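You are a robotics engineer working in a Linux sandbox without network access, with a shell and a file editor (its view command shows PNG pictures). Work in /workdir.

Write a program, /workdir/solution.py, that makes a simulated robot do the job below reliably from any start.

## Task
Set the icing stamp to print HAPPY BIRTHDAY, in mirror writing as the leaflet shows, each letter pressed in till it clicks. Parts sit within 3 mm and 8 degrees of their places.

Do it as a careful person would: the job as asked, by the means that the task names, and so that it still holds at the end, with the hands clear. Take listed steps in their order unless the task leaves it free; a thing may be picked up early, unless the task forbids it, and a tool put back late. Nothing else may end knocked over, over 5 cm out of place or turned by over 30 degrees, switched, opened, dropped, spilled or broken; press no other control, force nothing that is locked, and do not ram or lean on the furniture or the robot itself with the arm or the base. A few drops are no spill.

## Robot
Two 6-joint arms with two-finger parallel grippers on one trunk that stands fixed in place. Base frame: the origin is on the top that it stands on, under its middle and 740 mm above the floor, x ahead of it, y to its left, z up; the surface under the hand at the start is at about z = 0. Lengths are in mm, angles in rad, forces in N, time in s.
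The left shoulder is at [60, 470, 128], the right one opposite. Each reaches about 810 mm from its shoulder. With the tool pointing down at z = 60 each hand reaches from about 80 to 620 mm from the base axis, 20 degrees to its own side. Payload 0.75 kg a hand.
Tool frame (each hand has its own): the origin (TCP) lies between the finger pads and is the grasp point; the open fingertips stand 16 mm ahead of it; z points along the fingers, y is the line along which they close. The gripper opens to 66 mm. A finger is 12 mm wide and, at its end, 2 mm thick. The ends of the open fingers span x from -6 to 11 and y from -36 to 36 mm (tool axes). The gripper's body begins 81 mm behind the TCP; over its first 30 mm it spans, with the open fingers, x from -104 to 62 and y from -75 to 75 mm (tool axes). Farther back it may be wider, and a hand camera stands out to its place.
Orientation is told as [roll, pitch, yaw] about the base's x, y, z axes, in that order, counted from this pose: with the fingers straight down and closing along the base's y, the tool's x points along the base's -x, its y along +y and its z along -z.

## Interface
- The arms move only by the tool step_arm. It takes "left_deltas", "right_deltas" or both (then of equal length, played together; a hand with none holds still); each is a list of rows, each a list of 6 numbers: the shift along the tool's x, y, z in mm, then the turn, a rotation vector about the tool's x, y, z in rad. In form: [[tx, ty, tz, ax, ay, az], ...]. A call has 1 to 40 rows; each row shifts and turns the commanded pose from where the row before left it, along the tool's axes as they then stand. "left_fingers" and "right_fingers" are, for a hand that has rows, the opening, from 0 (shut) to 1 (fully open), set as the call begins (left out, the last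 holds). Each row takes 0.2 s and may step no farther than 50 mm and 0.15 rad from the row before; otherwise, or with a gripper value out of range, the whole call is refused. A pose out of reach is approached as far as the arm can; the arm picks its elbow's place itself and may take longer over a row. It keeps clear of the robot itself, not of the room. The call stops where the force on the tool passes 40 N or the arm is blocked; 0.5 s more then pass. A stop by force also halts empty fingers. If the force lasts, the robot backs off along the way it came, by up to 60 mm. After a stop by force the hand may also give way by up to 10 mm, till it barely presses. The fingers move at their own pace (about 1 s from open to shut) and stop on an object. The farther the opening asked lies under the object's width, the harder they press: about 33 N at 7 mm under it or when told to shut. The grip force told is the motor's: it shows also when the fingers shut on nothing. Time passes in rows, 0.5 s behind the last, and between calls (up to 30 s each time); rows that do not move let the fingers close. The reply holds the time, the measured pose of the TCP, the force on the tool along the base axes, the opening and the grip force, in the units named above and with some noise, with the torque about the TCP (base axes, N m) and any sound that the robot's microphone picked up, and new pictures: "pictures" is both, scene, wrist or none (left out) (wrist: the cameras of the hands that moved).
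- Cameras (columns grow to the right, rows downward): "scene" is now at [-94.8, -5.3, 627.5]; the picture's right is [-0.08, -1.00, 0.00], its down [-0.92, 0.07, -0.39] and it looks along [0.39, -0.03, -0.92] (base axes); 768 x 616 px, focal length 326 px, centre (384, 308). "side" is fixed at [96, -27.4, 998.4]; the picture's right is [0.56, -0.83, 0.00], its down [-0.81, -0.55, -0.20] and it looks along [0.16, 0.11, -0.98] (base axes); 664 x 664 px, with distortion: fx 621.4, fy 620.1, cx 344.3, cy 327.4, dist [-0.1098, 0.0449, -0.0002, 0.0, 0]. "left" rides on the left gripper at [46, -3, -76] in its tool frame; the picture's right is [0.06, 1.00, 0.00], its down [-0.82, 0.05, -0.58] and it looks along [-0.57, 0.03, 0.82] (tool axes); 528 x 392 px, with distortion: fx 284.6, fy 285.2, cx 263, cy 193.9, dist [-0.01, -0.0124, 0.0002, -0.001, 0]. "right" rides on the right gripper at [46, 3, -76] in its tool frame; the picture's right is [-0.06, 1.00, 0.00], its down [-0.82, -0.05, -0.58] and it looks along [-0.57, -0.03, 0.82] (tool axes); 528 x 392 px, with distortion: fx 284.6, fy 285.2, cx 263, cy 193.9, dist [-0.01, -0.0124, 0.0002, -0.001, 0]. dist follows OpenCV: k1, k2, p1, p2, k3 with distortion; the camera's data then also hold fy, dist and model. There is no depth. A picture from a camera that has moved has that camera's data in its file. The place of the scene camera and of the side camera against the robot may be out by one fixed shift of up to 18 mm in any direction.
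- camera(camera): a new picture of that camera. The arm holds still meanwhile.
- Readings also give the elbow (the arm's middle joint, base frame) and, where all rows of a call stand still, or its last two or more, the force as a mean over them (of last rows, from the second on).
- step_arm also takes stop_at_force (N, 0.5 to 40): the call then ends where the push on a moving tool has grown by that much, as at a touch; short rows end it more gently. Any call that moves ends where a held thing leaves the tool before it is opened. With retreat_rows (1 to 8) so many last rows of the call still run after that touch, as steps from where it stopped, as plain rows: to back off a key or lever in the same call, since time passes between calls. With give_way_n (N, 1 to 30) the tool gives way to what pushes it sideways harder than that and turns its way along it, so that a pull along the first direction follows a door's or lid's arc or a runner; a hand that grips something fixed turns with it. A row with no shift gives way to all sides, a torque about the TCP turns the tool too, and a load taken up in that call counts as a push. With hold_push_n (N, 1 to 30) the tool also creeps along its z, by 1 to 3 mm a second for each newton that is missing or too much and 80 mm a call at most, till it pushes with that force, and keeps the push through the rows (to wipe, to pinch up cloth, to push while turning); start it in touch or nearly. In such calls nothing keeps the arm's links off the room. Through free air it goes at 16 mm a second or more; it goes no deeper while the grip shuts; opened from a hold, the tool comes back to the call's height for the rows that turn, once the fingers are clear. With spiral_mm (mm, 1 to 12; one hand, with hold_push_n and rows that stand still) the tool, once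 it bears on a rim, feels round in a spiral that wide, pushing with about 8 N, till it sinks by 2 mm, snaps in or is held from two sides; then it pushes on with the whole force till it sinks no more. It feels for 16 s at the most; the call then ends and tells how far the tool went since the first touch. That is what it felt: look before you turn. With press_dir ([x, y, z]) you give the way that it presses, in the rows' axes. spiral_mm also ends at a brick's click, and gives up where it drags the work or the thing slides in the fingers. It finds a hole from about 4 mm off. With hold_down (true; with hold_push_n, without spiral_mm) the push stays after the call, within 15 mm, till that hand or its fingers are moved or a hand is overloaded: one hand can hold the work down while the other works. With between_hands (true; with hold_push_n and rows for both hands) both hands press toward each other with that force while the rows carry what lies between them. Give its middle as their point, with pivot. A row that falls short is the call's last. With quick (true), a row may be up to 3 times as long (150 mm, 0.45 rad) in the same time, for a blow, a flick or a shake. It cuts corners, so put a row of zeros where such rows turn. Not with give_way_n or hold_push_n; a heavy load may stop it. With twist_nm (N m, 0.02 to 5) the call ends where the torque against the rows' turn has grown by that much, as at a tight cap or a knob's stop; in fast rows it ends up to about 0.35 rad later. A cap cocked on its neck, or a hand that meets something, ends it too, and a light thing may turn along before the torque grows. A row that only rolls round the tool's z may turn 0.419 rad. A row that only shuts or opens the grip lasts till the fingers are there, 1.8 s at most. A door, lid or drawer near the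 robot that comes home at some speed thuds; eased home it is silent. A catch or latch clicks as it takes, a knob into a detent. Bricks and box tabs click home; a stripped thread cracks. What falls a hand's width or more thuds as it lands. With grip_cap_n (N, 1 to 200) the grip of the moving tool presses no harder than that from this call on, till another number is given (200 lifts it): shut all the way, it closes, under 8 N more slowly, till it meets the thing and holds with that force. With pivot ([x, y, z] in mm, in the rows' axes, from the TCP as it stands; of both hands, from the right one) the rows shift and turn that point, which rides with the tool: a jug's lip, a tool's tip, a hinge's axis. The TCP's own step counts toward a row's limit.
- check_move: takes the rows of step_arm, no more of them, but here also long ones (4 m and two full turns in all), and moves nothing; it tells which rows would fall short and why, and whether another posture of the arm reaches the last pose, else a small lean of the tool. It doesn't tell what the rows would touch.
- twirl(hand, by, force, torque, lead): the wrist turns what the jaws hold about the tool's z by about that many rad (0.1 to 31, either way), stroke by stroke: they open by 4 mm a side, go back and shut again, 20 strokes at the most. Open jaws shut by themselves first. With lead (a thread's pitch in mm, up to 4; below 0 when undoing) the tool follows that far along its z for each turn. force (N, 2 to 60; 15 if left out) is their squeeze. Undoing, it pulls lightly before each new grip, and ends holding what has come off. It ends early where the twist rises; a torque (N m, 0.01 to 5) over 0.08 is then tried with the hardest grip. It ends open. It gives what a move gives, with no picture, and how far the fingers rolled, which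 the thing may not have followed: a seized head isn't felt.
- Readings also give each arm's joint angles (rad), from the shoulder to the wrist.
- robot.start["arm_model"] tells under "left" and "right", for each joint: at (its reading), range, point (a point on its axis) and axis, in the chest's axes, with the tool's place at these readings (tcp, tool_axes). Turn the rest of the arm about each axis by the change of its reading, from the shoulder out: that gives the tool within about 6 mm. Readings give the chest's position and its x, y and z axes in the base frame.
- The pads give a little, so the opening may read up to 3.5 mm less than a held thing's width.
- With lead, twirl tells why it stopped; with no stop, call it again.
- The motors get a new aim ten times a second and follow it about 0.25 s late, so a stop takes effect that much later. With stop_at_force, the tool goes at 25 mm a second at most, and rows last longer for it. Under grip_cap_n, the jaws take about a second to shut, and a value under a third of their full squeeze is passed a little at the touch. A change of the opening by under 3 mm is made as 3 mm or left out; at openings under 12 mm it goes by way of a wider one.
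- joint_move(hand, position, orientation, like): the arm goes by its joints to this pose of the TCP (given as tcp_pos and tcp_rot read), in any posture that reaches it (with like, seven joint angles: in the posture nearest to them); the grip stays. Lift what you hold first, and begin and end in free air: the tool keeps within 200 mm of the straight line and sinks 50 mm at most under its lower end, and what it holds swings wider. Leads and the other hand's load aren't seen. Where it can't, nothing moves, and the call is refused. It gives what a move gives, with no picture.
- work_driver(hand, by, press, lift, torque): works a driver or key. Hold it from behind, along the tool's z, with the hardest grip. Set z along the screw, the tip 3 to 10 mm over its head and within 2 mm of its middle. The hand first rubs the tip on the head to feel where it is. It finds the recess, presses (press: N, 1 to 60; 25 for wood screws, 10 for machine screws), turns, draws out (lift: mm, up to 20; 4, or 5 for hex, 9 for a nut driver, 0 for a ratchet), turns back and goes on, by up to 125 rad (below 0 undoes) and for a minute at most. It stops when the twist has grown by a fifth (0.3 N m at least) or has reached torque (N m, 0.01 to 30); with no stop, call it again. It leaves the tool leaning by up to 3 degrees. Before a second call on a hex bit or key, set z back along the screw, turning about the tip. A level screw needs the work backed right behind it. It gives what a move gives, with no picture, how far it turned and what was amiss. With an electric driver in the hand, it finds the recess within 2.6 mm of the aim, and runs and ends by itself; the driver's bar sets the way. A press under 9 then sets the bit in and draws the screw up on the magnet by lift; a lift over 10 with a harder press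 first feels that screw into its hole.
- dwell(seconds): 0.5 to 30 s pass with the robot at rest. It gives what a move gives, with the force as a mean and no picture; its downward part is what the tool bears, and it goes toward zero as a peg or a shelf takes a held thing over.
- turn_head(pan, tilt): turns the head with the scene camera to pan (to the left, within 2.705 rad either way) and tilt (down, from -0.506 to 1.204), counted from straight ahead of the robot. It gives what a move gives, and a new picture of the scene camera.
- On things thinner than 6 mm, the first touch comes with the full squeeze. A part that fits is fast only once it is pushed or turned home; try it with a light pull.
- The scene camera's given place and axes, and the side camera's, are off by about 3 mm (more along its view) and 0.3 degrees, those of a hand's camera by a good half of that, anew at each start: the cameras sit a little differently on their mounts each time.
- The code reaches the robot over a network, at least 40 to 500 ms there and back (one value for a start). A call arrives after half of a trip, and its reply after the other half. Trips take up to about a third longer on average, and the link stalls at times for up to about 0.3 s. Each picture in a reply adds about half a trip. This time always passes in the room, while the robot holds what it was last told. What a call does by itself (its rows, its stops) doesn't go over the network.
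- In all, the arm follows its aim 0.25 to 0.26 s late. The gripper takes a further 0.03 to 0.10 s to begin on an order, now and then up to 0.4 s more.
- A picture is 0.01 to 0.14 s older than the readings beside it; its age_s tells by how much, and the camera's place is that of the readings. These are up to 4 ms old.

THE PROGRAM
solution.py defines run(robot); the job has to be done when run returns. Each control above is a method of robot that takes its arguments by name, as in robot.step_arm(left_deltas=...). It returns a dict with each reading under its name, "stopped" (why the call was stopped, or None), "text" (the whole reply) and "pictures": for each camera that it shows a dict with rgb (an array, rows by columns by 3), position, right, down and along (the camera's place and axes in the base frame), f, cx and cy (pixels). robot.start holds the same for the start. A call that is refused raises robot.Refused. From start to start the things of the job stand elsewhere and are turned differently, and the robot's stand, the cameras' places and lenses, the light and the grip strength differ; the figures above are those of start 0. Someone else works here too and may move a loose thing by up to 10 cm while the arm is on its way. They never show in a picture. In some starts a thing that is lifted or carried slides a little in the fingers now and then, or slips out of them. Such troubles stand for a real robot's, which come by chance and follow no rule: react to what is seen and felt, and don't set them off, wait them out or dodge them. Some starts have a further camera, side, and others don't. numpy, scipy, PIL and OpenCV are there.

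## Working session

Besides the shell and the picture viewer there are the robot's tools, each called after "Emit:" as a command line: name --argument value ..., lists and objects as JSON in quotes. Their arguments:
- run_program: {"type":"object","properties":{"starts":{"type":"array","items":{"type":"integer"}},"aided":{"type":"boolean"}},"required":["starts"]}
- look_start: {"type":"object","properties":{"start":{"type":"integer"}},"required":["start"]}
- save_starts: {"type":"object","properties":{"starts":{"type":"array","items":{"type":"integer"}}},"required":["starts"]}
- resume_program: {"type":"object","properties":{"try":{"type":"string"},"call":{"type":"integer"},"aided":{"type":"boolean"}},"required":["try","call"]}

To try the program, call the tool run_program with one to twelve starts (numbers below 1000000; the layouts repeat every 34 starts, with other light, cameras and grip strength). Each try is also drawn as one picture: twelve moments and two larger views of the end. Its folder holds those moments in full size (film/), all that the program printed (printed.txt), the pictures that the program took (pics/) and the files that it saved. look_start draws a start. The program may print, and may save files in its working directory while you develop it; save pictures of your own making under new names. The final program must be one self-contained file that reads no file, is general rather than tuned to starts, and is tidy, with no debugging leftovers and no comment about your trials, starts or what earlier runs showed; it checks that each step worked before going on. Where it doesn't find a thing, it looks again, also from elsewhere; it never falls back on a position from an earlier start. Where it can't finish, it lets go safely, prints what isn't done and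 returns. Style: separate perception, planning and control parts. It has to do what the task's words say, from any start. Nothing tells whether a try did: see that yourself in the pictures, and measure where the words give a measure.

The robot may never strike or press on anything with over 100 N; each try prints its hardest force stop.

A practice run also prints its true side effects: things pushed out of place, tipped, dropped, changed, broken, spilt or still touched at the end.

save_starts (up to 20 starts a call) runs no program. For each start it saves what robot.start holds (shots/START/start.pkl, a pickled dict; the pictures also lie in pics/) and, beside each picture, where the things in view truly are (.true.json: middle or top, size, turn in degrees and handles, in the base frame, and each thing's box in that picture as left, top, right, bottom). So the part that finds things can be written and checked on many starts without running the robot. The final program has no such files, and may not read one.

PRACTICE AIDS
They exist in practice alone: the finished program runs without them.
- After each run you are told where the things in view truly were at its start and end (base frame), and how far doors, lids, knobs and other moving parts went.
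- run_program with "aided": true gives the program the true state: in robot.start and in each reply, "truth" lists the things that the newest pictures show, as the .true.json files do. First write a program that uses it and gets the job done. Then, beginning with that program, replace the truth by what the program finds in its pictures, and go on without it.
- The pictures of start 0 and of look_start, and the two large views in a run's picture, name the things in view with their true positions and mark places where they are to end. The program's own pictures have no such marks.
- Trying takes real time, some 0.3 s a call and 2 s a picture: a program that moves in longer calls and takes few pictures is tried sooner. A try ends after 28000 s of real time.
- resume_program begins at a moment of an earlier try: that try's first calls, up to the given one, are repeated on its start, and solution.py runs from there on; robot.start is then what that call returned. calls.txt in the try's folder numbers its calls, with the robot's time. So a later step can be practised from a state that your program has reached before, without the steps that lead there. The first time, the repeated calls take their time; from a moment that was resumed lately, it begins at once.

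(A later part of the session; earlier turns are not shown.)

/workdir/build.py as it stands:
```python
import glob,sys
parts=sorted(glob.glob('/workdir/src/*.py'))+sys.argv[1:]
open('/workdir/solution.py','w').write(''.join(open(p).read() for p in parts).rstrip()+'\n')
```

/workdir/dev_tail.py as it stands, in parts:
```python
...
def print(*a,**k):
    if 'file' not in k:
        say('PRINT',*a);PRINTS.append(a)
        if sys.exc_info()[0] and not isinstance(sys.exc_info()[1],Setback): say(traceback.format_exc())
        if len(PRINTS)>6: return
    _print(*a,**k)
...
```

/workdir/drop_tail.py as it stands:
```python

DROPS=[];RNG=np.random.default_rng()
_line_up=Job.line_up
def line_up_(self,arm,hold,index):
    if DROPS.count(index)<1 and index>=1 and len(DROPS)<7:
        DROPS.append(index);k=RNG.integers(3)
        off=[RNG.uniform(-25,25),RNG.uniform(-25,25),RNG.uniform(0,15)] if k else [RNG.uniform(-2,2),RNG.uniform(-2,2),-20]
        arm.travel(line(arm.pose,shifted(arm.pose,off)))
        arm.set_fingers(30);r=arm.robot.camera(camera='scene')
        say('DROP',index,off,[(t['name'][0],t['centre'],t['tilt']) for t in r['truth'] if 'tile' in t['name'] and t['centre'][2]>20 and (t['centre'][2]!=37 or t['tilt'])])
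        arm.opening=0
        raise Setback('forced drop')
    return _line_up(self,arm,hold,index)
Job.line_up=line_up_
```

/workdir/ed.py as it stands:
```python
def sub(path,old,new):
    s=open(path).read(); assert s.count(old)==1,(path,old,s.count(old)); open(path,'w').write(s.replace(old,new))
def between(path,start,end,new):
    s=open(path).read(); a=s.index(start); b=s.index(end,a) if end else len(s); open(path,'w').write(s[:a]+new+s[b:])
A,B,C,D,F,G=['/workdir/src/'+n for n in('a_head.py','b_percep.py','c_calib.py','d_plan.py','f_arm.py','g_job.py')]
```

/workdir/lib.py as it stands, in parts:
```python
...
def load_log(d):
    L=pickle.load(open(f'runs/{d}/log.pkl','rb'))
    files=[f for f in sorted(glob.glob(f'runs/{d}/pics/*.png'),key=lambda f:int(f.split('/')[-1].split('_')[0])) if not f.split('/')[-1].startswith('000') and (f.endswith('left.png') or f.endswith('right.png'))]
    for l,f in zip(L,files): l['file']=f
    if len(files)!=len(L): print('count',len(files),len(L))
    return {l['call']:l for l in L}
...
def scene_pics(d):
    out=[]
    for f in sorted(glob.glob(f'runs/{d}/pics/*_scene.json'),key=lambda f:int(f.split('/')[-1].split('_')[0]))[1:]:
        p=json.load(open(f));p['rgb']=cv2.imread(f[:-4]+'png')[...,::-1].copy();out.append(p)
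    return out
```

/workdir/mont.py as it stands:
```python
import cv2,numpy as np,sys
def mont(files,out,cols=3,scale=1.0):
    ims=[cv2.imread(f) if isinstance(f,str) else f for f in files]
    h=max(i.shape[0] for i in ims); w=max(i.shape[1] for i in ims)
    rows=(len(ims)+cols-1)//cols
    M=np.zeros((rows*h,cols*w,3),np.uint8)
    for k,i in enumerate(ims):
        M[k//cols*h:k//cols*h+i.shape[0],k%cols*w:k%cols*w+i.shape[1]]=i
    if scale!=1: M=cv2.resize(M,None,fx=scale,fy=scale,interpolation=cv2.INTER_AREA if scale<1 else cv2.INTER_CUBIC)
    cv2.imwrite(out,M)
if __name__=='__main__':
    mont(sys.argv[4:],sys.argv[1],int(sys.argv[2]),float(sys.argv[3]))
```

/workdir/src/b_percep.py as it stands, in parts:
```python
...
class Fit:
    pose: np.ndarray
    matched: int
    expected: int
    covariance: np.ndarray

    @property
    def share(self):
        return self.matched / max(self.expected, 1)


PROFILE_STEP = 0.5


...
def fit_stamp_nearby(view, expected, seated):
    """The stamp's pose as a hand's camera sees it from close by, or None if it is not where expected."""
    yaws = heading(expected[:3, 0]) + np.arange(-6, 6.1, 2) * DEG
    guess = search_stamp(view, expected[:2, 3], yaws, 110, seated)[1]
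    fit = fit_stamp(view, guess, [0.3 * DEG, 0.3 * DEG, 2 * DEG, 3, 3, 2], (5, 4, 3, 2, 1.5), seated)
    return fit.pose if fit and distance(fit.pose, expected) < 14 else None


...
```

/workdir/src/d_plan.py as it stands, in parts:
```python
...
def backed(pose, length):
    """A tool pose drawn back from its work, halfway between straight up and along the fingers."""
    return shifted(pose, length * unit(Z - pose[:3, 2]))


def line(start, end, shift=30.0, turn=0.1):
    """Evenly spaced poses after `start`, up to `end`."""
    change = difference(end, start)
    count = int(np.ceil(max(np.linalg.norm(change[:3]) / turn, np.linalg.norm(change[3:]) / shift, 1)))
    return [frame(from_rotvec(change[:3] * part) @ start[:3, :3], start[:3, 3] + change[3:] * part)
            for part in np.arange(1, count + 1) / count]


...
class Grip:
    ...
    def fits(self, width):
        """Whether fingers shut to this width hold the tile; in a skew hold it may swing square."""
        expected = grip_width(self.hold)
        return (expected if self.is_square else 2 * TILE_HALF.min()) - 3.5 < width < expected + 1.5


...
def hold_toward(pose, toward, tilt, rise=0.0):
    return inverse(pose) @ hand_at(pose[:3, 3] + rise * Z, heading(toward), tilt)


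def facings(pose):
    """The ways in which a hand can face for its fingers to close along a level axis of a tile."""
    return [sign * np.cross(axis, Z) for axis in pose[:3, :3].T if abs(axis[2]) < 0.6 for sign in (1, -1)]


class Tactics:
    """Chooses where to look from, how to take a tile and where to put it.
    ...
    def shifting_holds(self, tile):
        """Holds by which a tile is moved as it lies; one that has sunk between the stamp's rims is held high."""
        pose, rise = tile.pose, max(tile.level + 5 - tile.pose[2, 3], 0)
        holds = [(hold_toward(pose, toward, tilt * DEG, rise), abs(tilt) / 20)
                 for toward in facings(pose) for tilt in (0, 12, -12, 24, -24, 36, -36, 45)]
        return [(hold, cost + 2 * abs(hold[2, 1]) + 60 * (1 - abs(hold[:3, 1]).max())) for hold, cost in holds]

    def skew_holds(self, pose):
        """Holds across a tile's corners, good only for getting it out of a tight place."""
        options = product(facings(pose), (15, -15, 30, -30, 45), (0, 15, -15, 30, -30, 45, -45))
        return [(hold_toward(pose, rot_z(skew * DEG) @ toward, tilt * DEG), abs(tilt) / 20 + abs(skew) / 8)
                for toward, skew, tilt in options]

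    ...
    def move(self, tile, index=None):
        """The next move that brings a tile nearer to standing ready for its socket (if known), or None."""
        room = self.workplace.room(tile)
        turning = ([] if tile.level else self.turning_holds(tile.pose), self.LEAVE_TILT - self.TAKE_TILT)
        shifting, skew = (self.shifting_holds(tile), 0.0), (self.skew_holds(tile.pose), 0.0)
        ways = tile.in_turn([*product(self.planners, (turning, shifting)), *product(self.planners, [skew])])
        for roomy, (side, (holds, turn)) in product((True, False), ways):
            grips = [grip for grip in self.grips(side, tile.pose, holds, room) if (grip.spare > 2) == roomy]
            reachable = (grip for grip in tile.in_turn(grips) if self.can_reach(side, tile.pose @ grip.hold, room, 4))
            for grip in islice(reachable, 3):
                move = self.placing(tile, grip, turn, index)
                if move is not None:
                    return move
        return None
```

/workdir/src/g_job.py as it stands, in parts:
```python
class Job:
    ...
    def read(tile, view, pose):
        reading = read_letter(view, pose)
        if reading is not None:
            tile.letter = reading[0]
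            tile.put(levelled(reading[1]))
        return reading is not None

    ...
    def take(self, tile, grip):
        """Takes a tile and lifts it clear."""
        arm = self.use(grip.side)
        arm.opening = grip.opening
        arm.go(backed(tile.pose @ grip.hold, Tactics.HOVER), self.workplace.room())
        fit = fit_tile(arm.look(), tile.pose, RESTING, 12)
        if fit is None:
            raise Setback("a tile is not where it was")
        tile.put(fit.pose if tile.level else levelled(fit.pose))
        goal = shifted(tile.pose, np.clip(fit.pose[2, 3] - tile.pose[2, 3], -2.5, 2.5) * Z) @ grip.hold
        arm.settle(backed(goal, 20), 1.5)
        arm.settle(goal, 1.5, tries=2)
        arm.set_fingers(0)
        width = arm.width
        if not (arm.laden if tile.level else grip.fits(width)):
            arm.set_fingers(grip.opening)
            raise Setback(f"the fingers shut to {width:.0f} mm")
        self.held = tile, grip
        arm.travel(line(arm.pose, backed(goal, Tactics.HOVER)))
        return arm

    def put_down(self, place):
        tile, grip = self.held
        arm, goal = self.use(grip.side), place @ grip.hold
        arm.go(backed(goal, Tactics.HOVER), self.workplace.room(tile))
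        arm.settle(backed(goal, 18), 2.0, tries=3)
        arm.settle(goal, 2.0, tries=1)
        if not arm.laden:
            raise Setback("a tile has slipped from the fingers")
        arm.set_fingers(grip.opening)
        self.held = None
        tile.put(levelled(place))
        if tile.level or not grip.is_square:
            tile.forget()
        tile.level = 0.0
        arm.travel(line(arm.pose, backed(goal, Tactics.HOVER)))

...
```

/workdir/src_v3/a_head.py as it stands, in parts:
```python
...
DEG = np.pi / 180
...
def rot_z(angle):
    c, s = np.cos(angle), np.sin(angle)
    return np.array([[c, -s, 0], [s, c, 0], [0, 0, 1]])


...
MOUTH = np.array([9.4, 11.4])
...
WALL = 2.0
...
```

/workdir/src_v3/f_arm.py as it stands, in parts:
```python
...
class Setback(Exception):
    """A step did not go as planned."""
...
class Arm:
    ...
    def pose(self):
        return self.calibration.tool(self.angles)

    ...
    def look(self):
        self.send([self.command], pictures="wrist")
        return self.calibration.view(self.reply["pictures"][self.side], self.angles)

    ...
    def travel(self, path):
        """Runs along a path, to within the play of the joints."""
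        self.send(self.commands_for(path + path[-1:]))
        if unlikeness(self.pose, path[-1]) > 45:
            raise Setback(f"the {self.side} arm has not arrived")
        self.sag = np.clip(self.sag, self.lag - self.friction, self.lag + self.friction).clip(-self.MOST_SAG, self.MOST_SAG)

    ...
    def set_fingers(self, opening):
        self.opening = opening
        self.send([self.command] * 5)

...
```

Emit:
run_program --starts '[62,64,65]' --aided true

```text
start 62: the program ran to its end; ended at 2737 s after 1710 calls; force stops 0; side effects: none; picture: runs/022_start62/film.png
truly, at the start (base frame, mm): icing stamp middle [343.0, 163.0, 17.0], turned -87.0 degrees; h-letter tile middle [351.0, 361.0, 8.0], turned -26.0 degrees; a-letter tile middle [152.0, 301.0, 8.0], turned 35.0 degrees; p-letter tile middle [412.0, 342.0, 8.0], turned 140.0 degrees; p-letter tile middle [155.0, -32.0, 8.0], turned 50.0 degrees; y-letter tile middle [418.0, -149.0, 8.0], turned 83.0 degrees; b-letter tile middle [240.0, 262.0, 8.0], turned 0.0 degrees; i-letter tile middle [420.0, 19.0, 8.0], turned 7.0 degrees; r-letter tile middle [286.0, 312.0, 8.0], turned 129.0 degrees; t-letter tile middle [423.0, 267.0, 8.0], turned 18.0 degrees; h-letter tile middle [257.0, 51.0, 8.0], turned 15.0 degrees; d-letter tile middle [174.0, 194.0, 8.0], turned 145.0 degrees; a-letter tile middle [163.0, 127.0, 8.0], turned -132.0 degrees; y-letter tile middle [407.0, -83.0, 8.0], turned -13.0 degrees; roller handle middle [335.0, -460.0, 103.0], turned -90.0 degrees; leaflet middle [589.0, -460.0, 133.0], turned -90.0 degrees
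truly, at the end (base frame, mm): icing stamp middle [271.0, 433.0, 17.0], turned 12.0 degrees; h-letter tile middle [265.0, 407.0, 37.0], turned -167.0 degrees; a-letter tile middle [289.0, 461.0, 37.0], turned 12.0 degrees; p-letter tile middle [266.0, 456.0, 37.0], turned 13.0 degrees; p-letter tile middle [244.0, 451.0, 37.0], turned 13.0 degrees; y-letter tile middle [198.0, 392.0, 37.0], turned 13.0 degrees; b-letter tile middle [355.0, 426.0, 37.0], turned 12.0 degrees; i-letter tile middle [333.0, 422.0, 37.0], turned -169.0 degrees; r-letter tile middle [310.0, 417.0, 37.0], turned 13.0 degrees; t-letter tile middle [288.0, 412.0, 37.0], turned 12.0 degrees; h-letter tile middle [311.0, 466.0, 37.0], turned -168.0 degrees; d-letter tile middle [243.0, 402.0, 37.0], turned 12.0 degrees; a-letter tile middle [220.0, 397.0, 37.0], turned 11.0 degrees; y-letter tile middle [221.0, 446.0, 37.0], turned 12.0 degrees; roller handle middle [335.0, -460.0, 103.0], turned -90.0 degrees; e-letter tile middle [288.0, 354.0, 11.0], turned 85.0 degrees
Setback: forced drop.
Setback: the left arm has not arrived.
Setback: forced drop.
Setback: no tile is to be made out at [170. 123.].
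Setback: forced drop.
Setback: no tile is to be made out at [156. -18.].
seated 13 prints 20

start 64: the program ran to its end; ended at 2658 s after 1607 calls; force stops 0; side effects: none; picture: runs/022_start64/film.png
truly, at the start (base frame, mm): icing stamp middle [300.0, 162.0, 17.0], turned -89.0 degrees; h-letter tile middle [249.0, 400.0, 8.0], turned 176.0 degrees; a-letter tile middle [432.0, -4.0, 8.0], turned -110.0 degrees; p-letter tile middle [438.0, -142.0, 8.0], turned -179.0 degrees; p-letter tile middle [419.0, 326.0, 8.0], turned 140.0 degrees; y-letter tile middle [201.0, 125.0, 8.0], turned 90.0 degrees; b-letter tile middle [419.0, -85.0, 8.0], turned -146.0 degrees; i-letter tile middle [111.0, -23.0, 8.0], turned -120.0 degrees; r-letter tile middle [123.0, 342.0, 8.0], turned -98.0 degrees; t-letter tile middle [137.0, 150.0, 8.0], turned 62.0 degrees; h-letter tile middle [271.0, 301.0, 8.0], turned 138.0 degrees; d-letter tile middle [197.0, 418.0, 8.0], turned 134.0 degrees; a-letter tile middle [244.0, 351.0, 8.0], turned -31.0 degrees; y-letter tile middle [404.0, 189.0, 8.0], turned 144.0 degrees; v-letter tile middle [227.0, 0.0, 11.0], turned 93.0 degrees; l-letter tile middle [354.0, -54.0, 11.0], turned -97.0 degrees
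truly, at the end (base frame, mm): icing stamp middle [295.0, 163.0, 17.0], turned -91.0 degrees; h-letter tile middle [272.0, 175.0, 37.0], turned 90.0 degrees; a-letter tile middle [272.0, 221.0, 37.0], turned -90.0 degrees; p-letter tile middle [320.0, 186.0, 37.0], turned -90.0 degrees; p-letter tile middle [319.0, 163.0, 37.0], turned -90.0 degrees; y-letter tile middle [273.0, 244.0, 37.0], turned -90.0 degrees; b-letter tile middle [270.0, 83.0, 37.0], turned -90.0 degrees; i-letter tile middle [270.0, 106.0, 37.0], turned -90.0 degrees; r-letter tile middle [271.0, 129.0, 37.0], turned -90.0 degrees; t-letter tile middle [271.0, 152.0, 37.0], turned -90.0 degrees; h-letter tile middle [319.0, 117.0, 37.0], turned -91.0 degrees; d-letter tile middle [272.0, 198.0, 37.0], turned -90.0 degrees; a-letter tile middle [319.0, 140.0, 37.0], turned -90.0 degrees; y-letter tile middle [320.0, 209.0, 37.0], turned -89.0 degrees; roller handle middle [335.0, -460.0, 103.0], turned -90.0 degrees; e-letter tile middle [288.0, 354.0, 11.0], turned 85.0 degrees
Setback: forced drop.
Setback: forced drop.
Setback: no tile is to be made out at [423. 325.].
Setback: no tile is to be made out at [354. 362.].
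Setback: forced drop.
Setback: forced drop.
seated 13 prints 16

start 65: the program ran to its end; ended at 3011 s after 1858 calls; force stops 0; side effects: none; picture: runs/022_start65/film.png
truly, at the start (base frame, mm): icing stamp middle [304.0, 154.0, 17.0], turned -96.0 degrees; h-letter tile middle [429.0, 115.0, 8.0], turned -147.0 degrees; a-letter tile middle [420.0, 488.0, 8.0], turned -123.0 degrees; p-letter tile middle [151.0, 72.0, 8.0], turned -177.0 degrees; p-letter tile middle [184.0, 181.0, 8.0], turned -138.0 degrees; y-letter tile middle [400.0, -13.0, 8.0], turned -43.0 degrees; b-letter tile middle [389.0, 36.0, 8.0], turned -80.0 degrees; i-letter tile middle [269.0, 4.0, 8.0], turned 20.0 degrees; r-letter tile middle [351.0, 298.0, 8.0], turned -110.0 degrees; t-letter tile middle [119.0, 206.0, 8.0], turned -55.0 degrees; h-letter tile middle [94.0, -116.0, 8.0], turned 116.0 degrees; d-letter tile middle [356.0, 446.0, 8.0], turned -65.0 degrees; a-letter tile middle [132.0, 282.0, 8.0], turned 64.0 degrees; y-letter tile middle [227.0, -56.0, 8.0], turned 172.0 degrees; roller handle middle [335.0, -460.0, 103.0], turned -90.0 degrees; leaflet middle [589.0, -460.0, 133.0], turned -90.0 degrees
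truly, at the end (base frame, mm): icing stamp middle [285.0, 423.0, 17.0], turned -177.0 degrees; h-letter tile middle [241.0, 397.0, 37.0], turned -176.0 degrees; a-letter tile middle [341.0, 451.0, 37.0], turned -175.0 degrees; p-letter tile middle [287.0, 399.0, 37.0], turned -176.0 degrees; p-letter tile middle [310.0, 401.0, 37.0], turned -175.0 degrees; y-letter tile middle [333.0, 402.0, 37.0], turned -176.0 degrees; b-letter tile middle [203.0, 443.0, 37.0], turned -176.0 degrees; i-letter tile middle [226.0, 444.0, 37.0], turned -176.0 degrees; r-letter tile middle [272.0, 589.0, 11.0], turned -103.0 degrees; t-letter tile middle [272.0, 447.0, 37.0], turned -176.0 degrees; h-letter tile middle [295.0, 448.0, 37.0], turned 4.0 degrees; d-letter tile middle [318.0, 449.0, 37.0], turned -176.0 degrees; a-letter tile middle [264.0, 398.0, 37.0], turned -176.0 degrees; y-letter tile middle [364.0, 452.0, 37.0], turned -176.0 degrees; roller handle middle [335.0, -460.0, 103.0], turned -90.0 degrees; e-letter tile middle [288.0, 354.0, 11.0], turned 85.0 degrees
Setback: forced drop.
Setback: forced drop.
Setback: a tile is not where it was.
Setback: forced drop.
Setback: no tile is to be made out at [407. 198.].
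Setback: no tile is to be made out at [189. 179.].
seated 12 prints 29
```

```bash
cd /workdir && for s in 62 65; do echo == $s; grep -E "DROP|PRINT|fallen|SET|spots|^\[[0-9]+\] move" runs/022_start$s/trace.txt | sed -E 's/spots ([0-9]+) .*stamp/spots \1 stamp/; s/array//g; s/Setback: //' | awk '/move/{if(!f)next} {f=/fallen/; print}' | grep -v "forced drop" | cut -c1-130 | uniq -f1 | awk '/spots/{k=$4$5$6$7; gsub(/\.[0-9]/,"",k); if(k==p)next; p=k} {print}' | head -48; done
```

```text
== 62
[65] spots 17 stamp [339.3 163. ]
[156] SET 0 H [241.   68.2]
[382] SET 1 A [170.2 123.5]
[396] DROP 1 [-6.978303661478218, 4.737034634563347, 13.295951945514835] [('a', [368.0, 141.0, 39.0], 67)]
[399] spots 16 stamp [339.1 163.6]
[414]    fallen (([363. , 143. ,  40.8]), ([-0. ,  0.3, -0.9]))
[421] move [363. 143.] None ('left', 4.8, 's', ([244., 126.]))
[434] PRINT the left arm has not arrived.
[438] spots 19 stamp [270.8 423. ]
[560] SET 1 A [315.8 230.2]
[585] SET 2 P [408.3 342.5]
[597] DROP 2 [1.4273981127304016, -0.6979916751901634, -20] [('p', [268.0, 449.0, 44.0], 19)]
[600] spots 18 stamp [269.  426.4]
[616] SET 2 P [406.7 342.5]
[694] PRINT no tile is to be made out at [170. 123.].
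[698] spots 16 stamp [269.9 426.7]
[752] SET 3 P [155.5 -17.5]
[765] DROP 3 [-1.8347440840597806, 0.39194980100892707, -20] [('p', [240.0, 443.0, 41.0], 64)]
[783]    fallen (([238.5, 444.2,  41. ]), ([ 0.8, -0.4, -0.4]))
[788] move [238.5 444.2] None ('left', 5.0, 's', ([406., 360.]))
[845] SET 3 P [422.1 340.8]
[884] PRINT no tile is to be made out at [156. -18.].
[887] spots 15 stamp [270.4 426.8]
[914] SET 4 Y [319.   51.7]
[932] DROP 4 [18.061680246943716, 7.04272216126374, 0.6379872481749038] [('y', [221.0, 436.0, 41.0], 66)]
[950]    fallen (([219.1, 438.8,  41.6]), ([-0.8,  0.4,  0.5]))
[957] move [219.1 438.8] None ('left', 5.6, 's', ([370., 360.]))
[1014] SET 4 Y [424.  342.2]
[1054] SET 5 B [243.3 217.8]
[1057] PRINT a tile is not where it was.
[1060] spots 15 stamp [270.3 429. ]
[1062] SET 5 B [118.4 122.4]
[1074] DROP 5 [0.4310197502826667, -0.45778980129201496, -20] []
[1092]    fallen False
[1098] move [447.7 450.3] None ('left', 35.0, 's', ([442., 396.]))
[1135] SET 5 B [442.9 395.1]
[1168] SET 6 I [442.5 166.4]
[1185] DROP 6 [-24.368010479481068, -8.331248428448102, 10.948946623069078] [('i', [305.0, 437.0, 39.0], 161)]
[1188] spots 15 stamp [270.4 429.6]
[1203]    fallen (([301.3, 437.2,  41.2]), ([0. , 0.3, 0.9]))
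[1206] move [301.3 437.2] None ('left', 4.6, 'U', ([388., 360.]))
[1279] SET 6 I [424.2 340.7]
[1308] SET 7 R [246.3 274. ]
[1321] DROP 7 [-1.2269193504586915, 1.5958132078208527, -20] [('r', [313.0, 416.0, 40.0], 24)]
[1339]    fallen (([309.4, 417.6,  40.9]), ([-0.1, -0.9, -0.4]))
[1342] move [309.4 417.6] None ('left', 4.9, 's', ([388., 360.]))
[1362] SET 7 R [388.9 362. ]
[1377] PRINT the stamp is not where it was.
== 65
[65] spots 16 stamp [304.9 157.2]
[155] SET 0 H [421.4 149.7]
[470] SET 1 A [204.1 233.8]
[482] DROP 1 [-1.4682267027751976, 0.1283231150710682, -20] [('a', [325.0, 134.0, 38.0], 53)]
[485] spots 15 stamp [305.4 160.1]
[500]    fallen (([326.8, 137.3,  38.8]), ([ 0.8, -0.6,  0. ]))
[503] move [326.8 137.3] None ('left', 2.8, 's', ([406., 198.]))
[566] SET 1 A [420.9 239.8]
[590] SET 2 P [189.7 178.6]
[603] DROP 2 [6.43338152729444, 5.7216224460122795, 7.432568799266143] [('p', [331.0, 165.0, 44.0], 0)]
[606] spots 15 stamp [302.8 161.6]
[621]    fallen (([332. , 169.1,  43.6]), ([ 0.9, -0.5,  0. ]))
[630] move [332.  169.1] None ('left', 7.6, 's', ([424., 198.]))
[633] PRINT a tile is not where it was.
[649]    fallen (([332.8, 169.1,  43.4]), ([-0., -0., -1.]))
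[652] move [332.8 169.1] None ('left', 7.4, 's', ([406., 198.]))
[670] SET 2 P [189.3  91.8]
[703] SET 3 P [406.2 198.7]
[716] DROP 3 [0.5771007831872601, 0.021024857726785307, -20] [('p', [324.0, 178.0, 40.0], 57)]
[734]    fallen (([325.7, 181.8,  37.9]), ([ 0. ,  0.3, -0.9]))
[743] move [325.7 181.8] None ('left', 2.0, 's', ([406., 270.]))
[763] PRINT no tile is to be made out at [407. 198.].
[772] PRINT no tile is to be made out at [189. 179.].
[782] PRINT no tile is to be made out at [204. 234.].
[832] SET 3 P [422.1 237.4]
[863] SET 4 Y [404.   54.4]
[876] DROP 4 [-6.640029875480735, -23.82611469228512, 8.056990505497783] [('y', [318.0, 177.0, 60.0], 0)]
[879] spots 12 stamp [298.  162.3]
[894]    fallen (([318.5, 181.2,  59.8]), ([-0.,  0.,  1.]))
[897] move [318.5 181.2] None ('left', 8.4, 'U', ([406., 198.]))
[916] SET 4 Y [406.5 197.6]
[942] SET 5 B [407.1 130.7]
[957] DROP 5 [-14.61495156912358, -22.57025091790339, 5.060820390511888] []
[960] spots 13 stamp [297.8 162. ]
[975]    fallen False
[981] PRINT no tile is to be made out at [407. 131.].
[990] PRINT no tile is to be made out at [403.  54.].
[1040] SET 5 B [189.8  86.3]
[1067] SET 6 I [153.9   1.8]
[1082] DROP 6 [-1.1007301731359793, 1.4594795124405642, -20] [('i', [269.0, 105.0, 39.0], 65)]
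[1085] spots 10 stamp [299.  162.9]
[1100]    fallen (([271.4, 108.1,  39.8]), ([ 0. , -0.4,  0.9]))
[1103] move [271.4 108.1] None ('left', 3.8, 'U', ([190., 108.]))
[1117] PRINT the left arm has not arrived.
[1123] PRINT the stamp and its leaflet are not to be seen.
[1128] spots 13 stamp [292.8 425.3]
[1217] SET 6 I [261.1 107.6]
[1243] SET 7 R [349.6 308.8]
```

```bash
cd /workdir && grep -E "^\[(42[1-9]|43[0-8])\]" runs/022_start62/trace.txt | cut -c1-150;  grep -E "^\[(110[3-9]|111[0-9]|112[0-3])\]" runs/022_start65/trace.txt | cut -c1-150; rm -f v/a.png; python - <<'E'
exec(open('lib.py').read())
ims=[]
for d,lo,hi in(('022_start62',421,440),('022_start65',1103,1125)):
    L=load_log(d)
    for c,l in L.items():
        if lo<=c<=hi: ims.append(cv2.imread(l['file']))
    print([f.split('/')[-1] for f in sorted(glob.glob(f'runs/{d}/film/*'))])
mont(ims,'v/a.png',2,1)
E
```

```text
[421] move [363. 143.] None ('left', 4.8, 's', array([244., 126.]))
[424]    take tile (53, 62) [ 0.4 -0.1  1.5  0.3 -1.1 -1.8]
[425]      settle (1.5,) 1 [ 0.1  0.2 -0.2 -1.1 -0.9  0.2]
[427]      settle (1.5,) 2 [ 0.2 -0.   0.1 -0.7 -0.2 -1.6]
[434] PRINT Setback: the left arm has not arrived.
[438]    reply turn_head None ['heard: thud']
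[438] spots 19 [[415, -147], [677, -111], [405, -83], [355, -53], [153, -32], [227, 0], [170, 123], [150, 301], [411, 343], [286, 354], [350, 359], [1
[1103] move [271.4 108.1] None ('left', 3.8, 'U', array([190., 108.]))
[1106]    take tile (53, 62) [ 0.4 -0.   1.  -1.  -1.   0.6]
[1108]      settle (1.5,) 2 [-0.3  0.3  0.3  0.6 -0.3  0.2]
[1109]      settle (1.5,) 1 [-0.   0.4  0.3 -0.8 -0.4  0.2]
[1116]      settle (2.0,) 3 [-1.1 -0.5  0.1  0.7 -3.9  7.6]
[1117] PRINT Setback: the left arm has not arrived.
[1123] PRINT Setback: the stamp and its leaflet are not to be seen.
['00_0s.png', '01_125s.png', '02_326s.png', '03_616s.png', '04_872s.png', '05_1186s.png', '06_1612s.png', '07_1861s.png', '08_2085s.png', '09_2312s.png', '10_2459s.png', '11_2737s.png']
['00_0s.png', '01_298s.png', '02_789s.png', '03_1369s.png', '04_1709s.png', '05_1795s.png', '06_2049s.png', '07_2335s.png', '08_2518s.png', '09_2573s.png', '10_2667s.png', '11_3011s.png']
```

View /workdir/v/a.png

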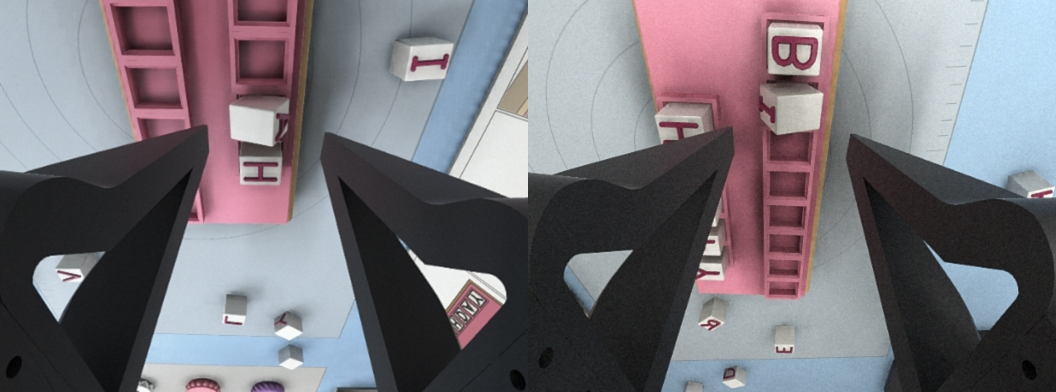

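```bash
cd /workdir && grep -E "^\[(59[7-9]|60[0-9]|61[0-9]|62[0-9]|63[0-9])\]" runs/022_start62/trace.txt | grep -v settle | cut -c1-140 | head -24; grep -E "^\[(13[67][0-9]|138[0-9])\]" runs/022_start62/trace.txt | grep -v settle | cut -c1-140 | head -14;  grep PRINT runs/022_start65/trace.txt | tail -8 | cut -c1-150; grep PRINT runs/022_start64/trace.txt | grep -vE "forced|made out"| cut -c1-150
```

```text
[597]    reply camera None ['taken']
[597] DROP 2 [1.4273981127304016, -0.6979916751901634, -20] [('p', [268.0, 449.0, 44.0], 19)]
[597] PRINT Setback: forced drop.
[600] spots 18 [[415, -147], [677, -111], [405, -83], [355, -53], [153, -32], [227, 0], [170, 123], [370, 144], [121, 120], [155, 189]] [495
[614]    evidence [87.]
[614]    evidence [86.9]
[614]    inspect rest (48, 49) [0.7 0.5 8.8]
[614]    evidence [ 87.  -12.3   0.   -6.1]
[614]    read P
[616] SET 2 P [406.7 342.5]
[619]    take tile (49, 49) [-0.  -0.3 -0.5  0.1  0.3 -0.8]
[627]    sight_socket tile (45, 45) [-0.2  1.7 -0.4  0.2 -0.1 -0.9]
[627]    read P
[627]    fit_stamp_nearby stamp (113, 136) [ 0.1  0.2  0.1  1.  -0.3 -1.3]
[627]      stamp at [270.  427.1  -1.3] 14.9
[627]      hold [-0.2 -1.7  0.4 -0.7  0.2  1. ]
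[630]    sight_socket tile (44, 44) [-0.5  0.3  0.1  0.1  0.  -0.2]
[630]    read P
[630]    fit_stamp_nearby stamp (102, 133) [ 0.   0.3  0.   0.9 -0.2 -1.4]
[630]      stamp at [270.  426.9  -1.4] 14.9
[630]      hold [ 0.2 -2.1  0.3 -0.9  0.1  1.2]
[635]    advance bottom [-0.3  0.6  8.5] [-0.1 -0.2  0.1] force [ 1.4 -0.7  3.3] w 18.8
[636]    advance bottom [0.1 0.3 6. ] [ 0.  -0.1  0.1] force [1.  1.4 3.9] w 18.8
[637]    advance bottom [ 0.2 -0.3  0.9] [ 0.1 -0.2 -0.2] force [1.1 1.7 6.5] w 18.8
[1360]    evidence [107.2]
[1360]    evidence [107.4]
[1360]    inspect rest (28, 28) [ 0.9  2.  10.3]
[1360]    evidence [107.2  -6.    0.   -7.5]
[1360]    read R
[1362] SET 7 R [388.9 362. ]
[1365]    take tile (49, 49) [-0.4  0.3 -0.3  0.2 -0.1 -0.5]
[1373]    sight_socket tile (45, 45) [-0.8  2.   0.   0.5  0.  -1.3]
[1373]    read R
[1373]    fit_stamp_nearby stamp (95, 109) [ 0.2  0.2  0.2 -0.1  0.2 -0.3]
[1373]      stamp at [270.2 430.1  -0.3] 16.7
[1373]      hold [ 0.2 -2.1 -0.  -1.2  0.1  1.4]
[1377]    sight_socket tile (42, 45) [-0.4  0.5  0.3  0.1  0.1 -0.3]
[1377]    read R
[1572] PRINT Setback: no tile is to be made out at [385. 114.].
[1575] PRINT Setback: no tile is to be made out at [590. 587.].
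[1590] PRINT Setback: a tile is not where it was.
[1607] PRINT Setback: no tile is to be made out at [417. -96.].
[1617] PRINT Setback: no tile is to be made out at [ -24. -114.].
[1626] PRINT Setback: no tile is to be made out at [ 460. -198.].
[1653] PRINT Setback: no tile is to be made out at [174. 458.].
[1858] PRINT Not done: letter 8, R, has no tile that could be found and taken.
[1607] PRINT Done: every letter of HAPPY BIRTHDAY has clicked into its socket.
```

```bash
cd /workdir && cat > e13.py <<'E'
from ed import *
between(G,"        width = arm.width\n","    def put_down(self, place):",'''        if not (12 < arm.width < 2 * (MOUTH[0] + WALL) if tile.level else grip.fits(arm.width)):
            arm.set_fingers(grip.opening)
            raise Setback("the fingers have not closed on the tile alone")
        self.held = tile, grip
        arm.travel(line(arm.pose, backed(goal, Tactics.HOVER)))
        if tile.level and fit_stamp_nearby(arm.look(), self.workplace.stamp, self.workplace.seated) is None:
            arm.travel(line(arm.pose, backed(goal, 3)))
            arm.set_fingers(grip.opening)
            raise Setback("the stamp has come along with a tile")
        return arm

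''')
sub(D,"pose, rise = tile.pose, max(tile.level + 5 - tile.pose[2, 3], 0)\n        holds = [(hold_toward(pose, toward, tilt * DEG, rise), abs(tilt) / 20)\n                 for toward in facings(pose)","holds = [(hold_toward(tile.pose, toward, tilt * DEG, tile.rise), abs(tilt) / 20)\n                 for toward in facings(tile.pose)")
sub(D,'''"""Holds by which a tile is moved as it lies; one that has sunk between the stamp's rims is held high."""''','''"""Holds by which a tile is moved as it lies."""''')
sub(D,'''    def skew_holds(self, pose):''','''    def skew_holds(self, tile):''')
sub(D,"options = product(facings(pose), ","options = product(facings(tile.pose), ")
sub(D,"hold_toward(pose, rot_z(skew * DEG) @ toward, tilt * DEG), abs","hold_toward(tile.pose, rot_z(skew * DEG) @ toward, tilt * DEG, tile.rise), abs")
sub(D,"(self.skew_holds(tile.pose), 0.0)","(self.skew_holds(tile), 0.0)")
sub(D,'''    @property
    def solid(self):''','''    @property
    def rise(self):
        """How far over its middle the tile has to be held, where it has sunk between the stamp's rims."""
        return max(self.level + 7 - self.pose[2, 3], 0)

    @property
    def solid(self):''')
E
python e13.py; python - <<'E'
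s=open('/workdir/drop_tail.py').read()
s=s.replace("        arm.opening=0\n","        arm.rise(40);arm.opening=0\n")
open('/workdir/drop_tail.py','w').write(s)
E
export OMP_NUM_THREADS=1 && python sim_plan.py 3 5 2>&1 | tail -4 | cut -c1-200; python build.py dev_tail.py drop_tail.py
```

```text
3 9s 10 6 ls 10 rU
4 9s 10 6 ls 10
```

Emit:
run_program --starts '[66,67,68]' --aided true

```text
start 66: the program ran to its end; ended at 2978 s after 1700 calls; force stops 0; side effects: none; picture: runs/023_start66/film.png
truly, at the start (base frame, mm): icing stamp middle [315.0, 150.0, 17.0], turned -90.0 degrees; h-letter tile middle [210.0, 219.0, 8.0], turned 131.0 degrees; a-letter tile middle [123.0, 113.0, 8.0], turned 34.0 degrees; p-letter tile middle [174.0, -142.0, 8.0], turned -137.0 degrees; p-letter tile middle [490.0, 432.0, 8.0], turned 97.0 degrees; y-letter tile middle [314.0, 12.0, 8.0], turned -155.0 degrees; b-letter tile middle [410.0, 125.0, 8.0], turned -139.0 degrees; i-letter tile middle [225.0, 311.0, 8.0], turned 136.0 degrees; r-letter tile middle [370.0, 370.0, 8.0], turned 30.0 degrees; t-letter tile middle [404.0, 36.0, 8.0], turned -129.0 degrees; h-letter tile middle [260.0, -111.0, 8.0], turned 94.0 degrees; d-letter tile middle [112.0, 324.0, 8.0], turned 21.0 degrees; a-letter tile middle [228.0, 419.0, 8.0], turned -51.0 degrees; y-letter tile middle [440.0, 218.0, 8.0], turned -14.0 degrees; l-letter tile middle [354.0, -54.0, 11.0], turned -97.0 degrees; v-letter tile middle [227.0, 0.0, 11.0], turned 93.0 degrees
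truly, at the end (base frame, mm): icing stamp middle [316.0, 149.0, 17.0], turned -89.0 degrees; h-letter tile middle [340.0, 104.0, 37.0], turned 91.0 degrees; a-letter tile middle [340.0, 127.0, 37.0], turned -90.0 degrees; p-letter tile middle [340.0, 150.0, 37.0], turned -89.0 degrees; p-letter tile middle [339.0, 173.0, 37.0], turned -90.0 degrees; y-letter tile middle [339.0, 196.0, 37.0], turned -90.0 degrees; b-letter tile middle [293.0, 69.0, 37.0], turned -91.0 degrees; i-letter tile middle [292.0, 92.0, 37.0], turned -89.0 degrees; r-letter tile middle [292.0, 115.0, 37.0], turned -90.0 degrees; t-letter tile middle [292.0, 138.0, 37.0], turned -89.0 degrees; h-letter tile middle [291.0, 161.0, 37.0], turned 90.0 degrees; d-letter tile middle [291.0, 184.0, 37.0], turned -90.0 degrees; a-letter tile middle [291.0, 207.0, 37.0], turned -89.0 degrees; y-letter tile middle [290.0, 230.0, 37.0], turned -90.0 degrees; roller handle middle [335.0, -460.0, 103.0], turned -90.0 degrees; e-letter tile middle [290.0, 356.0, 11.0], turned 86.0 degrees
Setback: the left arm has not arrived.
Setback: the left arm has not arrived.
Setback: forced drop.
Setback: no tile is to be made out at [148. 148.].
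Setback: forced drop.
Setback: no tile is to be made out at [157. -21.].
seated 13 prints 28

start 67: the program ran to its end; ended at 2845 s after 1850 calls; force stops 0; side effects: none; picture: runs/023_start67/film.png
truly, at the start (base frame, mm): icing stamp middle [397.0, 220.0, 17.0], turned 10.0 degrees; h-letter tile middle [247.0, 252.0, 8.0], turned -64.0 degrees; a-letter tile middle [317.0, 91.0, 8.0], turned 140.0 degrees; p-letter tile middle [268.0, -33.0, 8.0], turned -101.0 degrees; p-letter tile middle [268.0, 359.0, 8.0], turned 104.0 degrees; y-letter tile middle [167.0, 288.0, 8.0], turned 122.0 degrees; b-letter tile middle [447.0, 76.0, 8.0], turned -55.0 degrees; i-letter tile middle [251.0, 147.0, 8.0], turned -25.0 degrees; r-letter tile middle [322.0, 351.0, 8.0], turned -90.0 degrees; t-letter tile middle [435.0, 387.0, 8.0], turned 31.0 degrees; h-letter tile middle [507.0, 48.0, 8.0], turned -155.0 degrees; d-letter tile middle [361.0, 483.0, 8.0], turned -1.0 degrees; a-letter tile middle [323.0, -45.0, 8.0], turned 45.0 degrees; y-letter tile middle [407.0, 33.0, 8.0], turned -170.0 degrees; v-letter tile middle [277.0, 50.0, 11.0], turned 93.0 degrees; l-letter tile middle [404.0, -4.0, 11.0], turned -97.0 degrees
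truly, at the end (base frame, mm): icing stamp middle [381.0, 223.0, 17.0], turned 8.0 degrees; h-letter tile middle [423.0, 254.0, 37.0], turned -171.0 degrees; a-letter tile middle [400.0, 250.0, 37.0], turned 8.0 degrees; p-letter tile middle [355.0, 244.0, 37.0], turned 9.0 degrees; p-letter tile middle [378.0, 247.0, 37.0], turned 8.0 degrees; y-letter tile middle [332.0, 241.0, 37.0], turned 9.0 degrees; b-letter tile middle [464.0, 211.0, 37.0], turned 8.0 degrees; i-letter tile middle [441.0, 208.0, 37.0], turned 8.0 degrees; r-letter tile middle [418.0, 204.0, 37.0], turned 8.0 degrees; t-letter tile middle [396.0, 201.0, 37.0], turned 9.0 degrees; h-letter tile middle [373.0, 198.0, 37.0], turned -171.0 degrees; d-letter tile middle [350.0, 195.0, 37.0], turned 9.0 degrees; a-letter tile middle [327.0, 192.0, 37.0], turned 9.0 degrees; y-letter tile middle [304.0, 189.0, 37.0], turned 8.0 degrees; roller handle middle [385.0, -410.0, 103.0], turned -90.0 degrees; e-letter tile middle [338.0, 404.0, 11.0], turned 85.0 degrees
Setback: forced drop.
Setback: no tile is to be made out at [348.  89.].
Setback: forced drop.
Setback: no tile is to be made out at [280. 310.].
Setback: forced drop.
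Setback: forced drop.
seated 13 prints 16

start 68: the program ran to its end; ended at 3811 s after 2079 calls; force stops 0; side effects: none; picture: runs/023_start68/film.png
truly, at the start (base frame, mm): icing stamp middle [315.0, 150.0, 17.0], turned -90.0 degrees; h-letter tile middle [422.0, 138.0, 8.0], turned -113.0 degrees; a-letter tile middle [238.0, 196.0, 8.0], turned -21.0 degrees; p-letter tile middle [227.0, 133.0, 8.0], turned -55.0 degrees; p-letter tile middle [140.0, 167.0, 8.0], turned 77.0 degrees; y-letter tile middle [401.0, -169.0, 8.0], turned -96.0 degrees; b-letter tile middle [235.0, -96.0, 8.0], turned -127.0 degrees; i-letter tile middle [107.0, -17.0, 8.0], turned 27.0 degrees; r-letter tile middle [277.0, 312.0, 8.0], turned 118.0 degrees; t-letter tile middle [151.0, 88.0, 8.0], turned -27.0 degrees; h-letter tile middle [301.0, -135.0, 8.0], turned -53.0 degrees; d-letter tile middle [410.0, 313.0, 8.0], turned -9.0 degrees; a-letter tile middle [447.0, 240.0, 8.0], turned 75.0 degrees; y-letter tile middle [441.0, -31.0, 8.0], turned 18.0 degrees; v-letter tile middle [227.0, 0.0, 11.0], turned 93.0 degrees; l-letter tile middle [354.0, -54.0, 11.0], turned -97.0 degrees
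truly, at the end (base frame, mm): icing stamp middle [313.0, 158.0, 17.0], turned -89.0 degrees; h-letter tile middle [338.0, 112.0, 37.0], turned 91.0 degrees; a-letter tile middle [338.0, 135.0, 37.0], turned -89.0 degrees; p-letter tile middle [337.0, 158.0, 37.0], turned -89.0 degrees; p-letter tile middle [337.0, 181.0, 37.0], turned -88.0 degrees; y-letter tile middle [288.0, 238.0, 37.0], turned -89.0 degrees; b-letter tile middle [291.0, 77.0, 37.0], turned -90.0 degrees; i-letter tile middle [291.0, 100.0, 37.0], turned -88.0 degrees; r-letter tile middle [290.0, 123.0, 37.0], turned -90.0 degrees; t-letter tile middle [290.0, 146.0, 37.0], turned -90.0 degrees; h-letter tile middle [289.0, 169.0, 37.0], turned 91.0 degrees; d-letter tile middle [289.0, 192.0, 37.0], turned -89.0 degrees; a-letter tile middle [288.0, 215.0, 37.0], turned -89.0 degrees; y-letter tile middle [336.0, 204.0, 37.0], turned -89.0 degrees; roller handle middle [335.0, -460.0, 103.0], turned -90.0 degrees; e-letter tile middle [288.0, 354.0, 11.0], turned 85.0 degrees
Setback: forced drop.
Setback: forced drop.
Setback: no tile is to be made out at [206. 197.].
Setback: no tile is to be made out at [187. 131.].
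Setback: no tile is to be made out at [140. 170.].
Setback: forced drop.
seated 13 prints 32
```

```bash
cd /workdir && for s in 66 67 68; do echo == $s; grep -E "PRINT" runs/023_start$s/trace.txt | grep -vE "forced|made out" | cut -c1-120; done; grep -B7 -m3 "has not arrived" runs/023_start66/trace.txt | cut -c1-140
```

```text
== 66
[219] PRINT Setback: the left arm has not arrived.
[233] PRINT Setback: the left arm has not arrived.
[1700] PRINT Done: every letter of HAPPY BIRTHDAY has clicked into its socket.
== 67
[1343] PRINT Setback: the fingers have not closed on the tile alone.
[1850] PRINT Done: every letter of HAPPY BIRTHDAY has clicked into its socket.
== 68
[1239] PRINT Setback: the fingers have not closed on the tile alone.
[1267] PRINT Setback: the fingers have not closed on the tile alone.
[1301] PRINT Setback: the fingers have not closed on the tile alone.
[1434] PRINT Setback: the fingers have not closed on the tile alone.
[1471] PRINT Setback: the stamp has come along with a tile.
[1506] PRINT Setback: the fingers have not closed on the tile alone.
[1532] PRINT Setback: the fingers have not closed on the tile alone.
[1853] PRINT Setback: the fingers have not closed on the tile alone.
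[2079] PRINT Done: every letter of HAPPY BIRTHDAY has clicked into its socket.
[199]    inspect tile (28, 28) [-0.2  0.  -0.6  0.6 -0.9  2. ]
[199]    evidence [ 24.5 -10.4  -9.1  -7.6]
[204] move [313.8  13.6] None ('left', 4.1, 's', array([226.,  18.]))
[207]    take tile (48, 49) [-0.2  0.8 -0.5 -0.6  0.6 -0.3]
[210]      settle (1.5,) 3 [ 0.2  0.2 -0.1 -1.1  0.5 -1.4]
[212]      settle (1.5,) 2 [ 0.1  0.2 -0.   0.7 -0.8 -1.5]
[218]      settle (2.0,) 2 [ 0.3  0.4  0.1 -0.3  0.6 -1.2]
[219] PRINT Setback: the left arm has not arrived.
[222] spots 14 [[178, -141], [265, -107], [408, 37], [126, 115], [443, 219], [227, 313], [113, 325], [293, 354], [371, 370], [230, 420], [49
[232]      settle (2.0,) 3 [-0.  -0.3 -0.1  1.9  0.   0.8]
[233] PRINT Setback: the left arm has not arrived.
```

```bash
cd /workdir && sed -n 2p runs/023_start66/trace.txt | cut -c1-330; grep -E "^\[(1[0-9][0-9]|2[0-6][0-9])\]" runs/023_start66/trace.txt | grep -E "move|read|SET|spots|PRINT" | cut -c1-330 | tail -22; rm -f v/a.png; python - <<'E'
exec(open('lib.py').read())
P=scene_pics('023_start66');print(len(P))
ims=[cv2.resize(p['rgb'][130:430,200:600,::-1],None,fx=1.9,fy=1.9,interpolation=cv2.INTER_CUBIC) for p in P[2:4]]
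mont(ims,'v/a.png',2,1)
E
```

```text
[65] spots 14 [[178, -141], [265, -107], [317, 13], [408, 37], [126, 115], [415, 127], [443, 219], [212, 221], [227, 313], [113, 325], [293, 354], [371, 370], [230, 420], [491, 433]] [500.1 164.6] [ 495.8 -458.5] stamp [316.  151.9]
[113]    read B
[119] move [209.9 221.6] None ('left', 20.5, 's', array([208., 198.]))
[140] move [208. 198.] None ('left', 15.0, 'U', array([208., 198.]))
[154]    read None
[157]    read H
[159] SET 0 H [202.8 196.8]
[170]    read H
[177]    read H
[193]    read H
[204] move [313.8  13.6] None ('left', 4.1, 's', array([226.,  18.]))
[219] PRINT Setback: the left arm has not arrived.
[222] spots 14 [[178, -141], [265, -107], [408, 37], [126, 115], [443, 219], [227, 313], [113, 325], [293, 354], [371, 370], [230, 420], [491, 433], [678, 557]] [500.1 164.7] [ 495.8 -458.5] stamp [315.  151.8]
[233] PRINT Setback: the left arm has not arrived.
[236] spots 15 [[178, -141], [265, -107], [408, 37], [126, 115], [443, 219], [227, 313], [113, 325], [293, 354], [371, 370], [230, 420], [491, 433], [678, 557], [677, 520]] [500.1 164.7] [ 495.8 -458.5] stamp [315.  151.8]
[254] move [440.3 219.4] None ('left', 12.6, 's', array([442., 216.]))
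42
```

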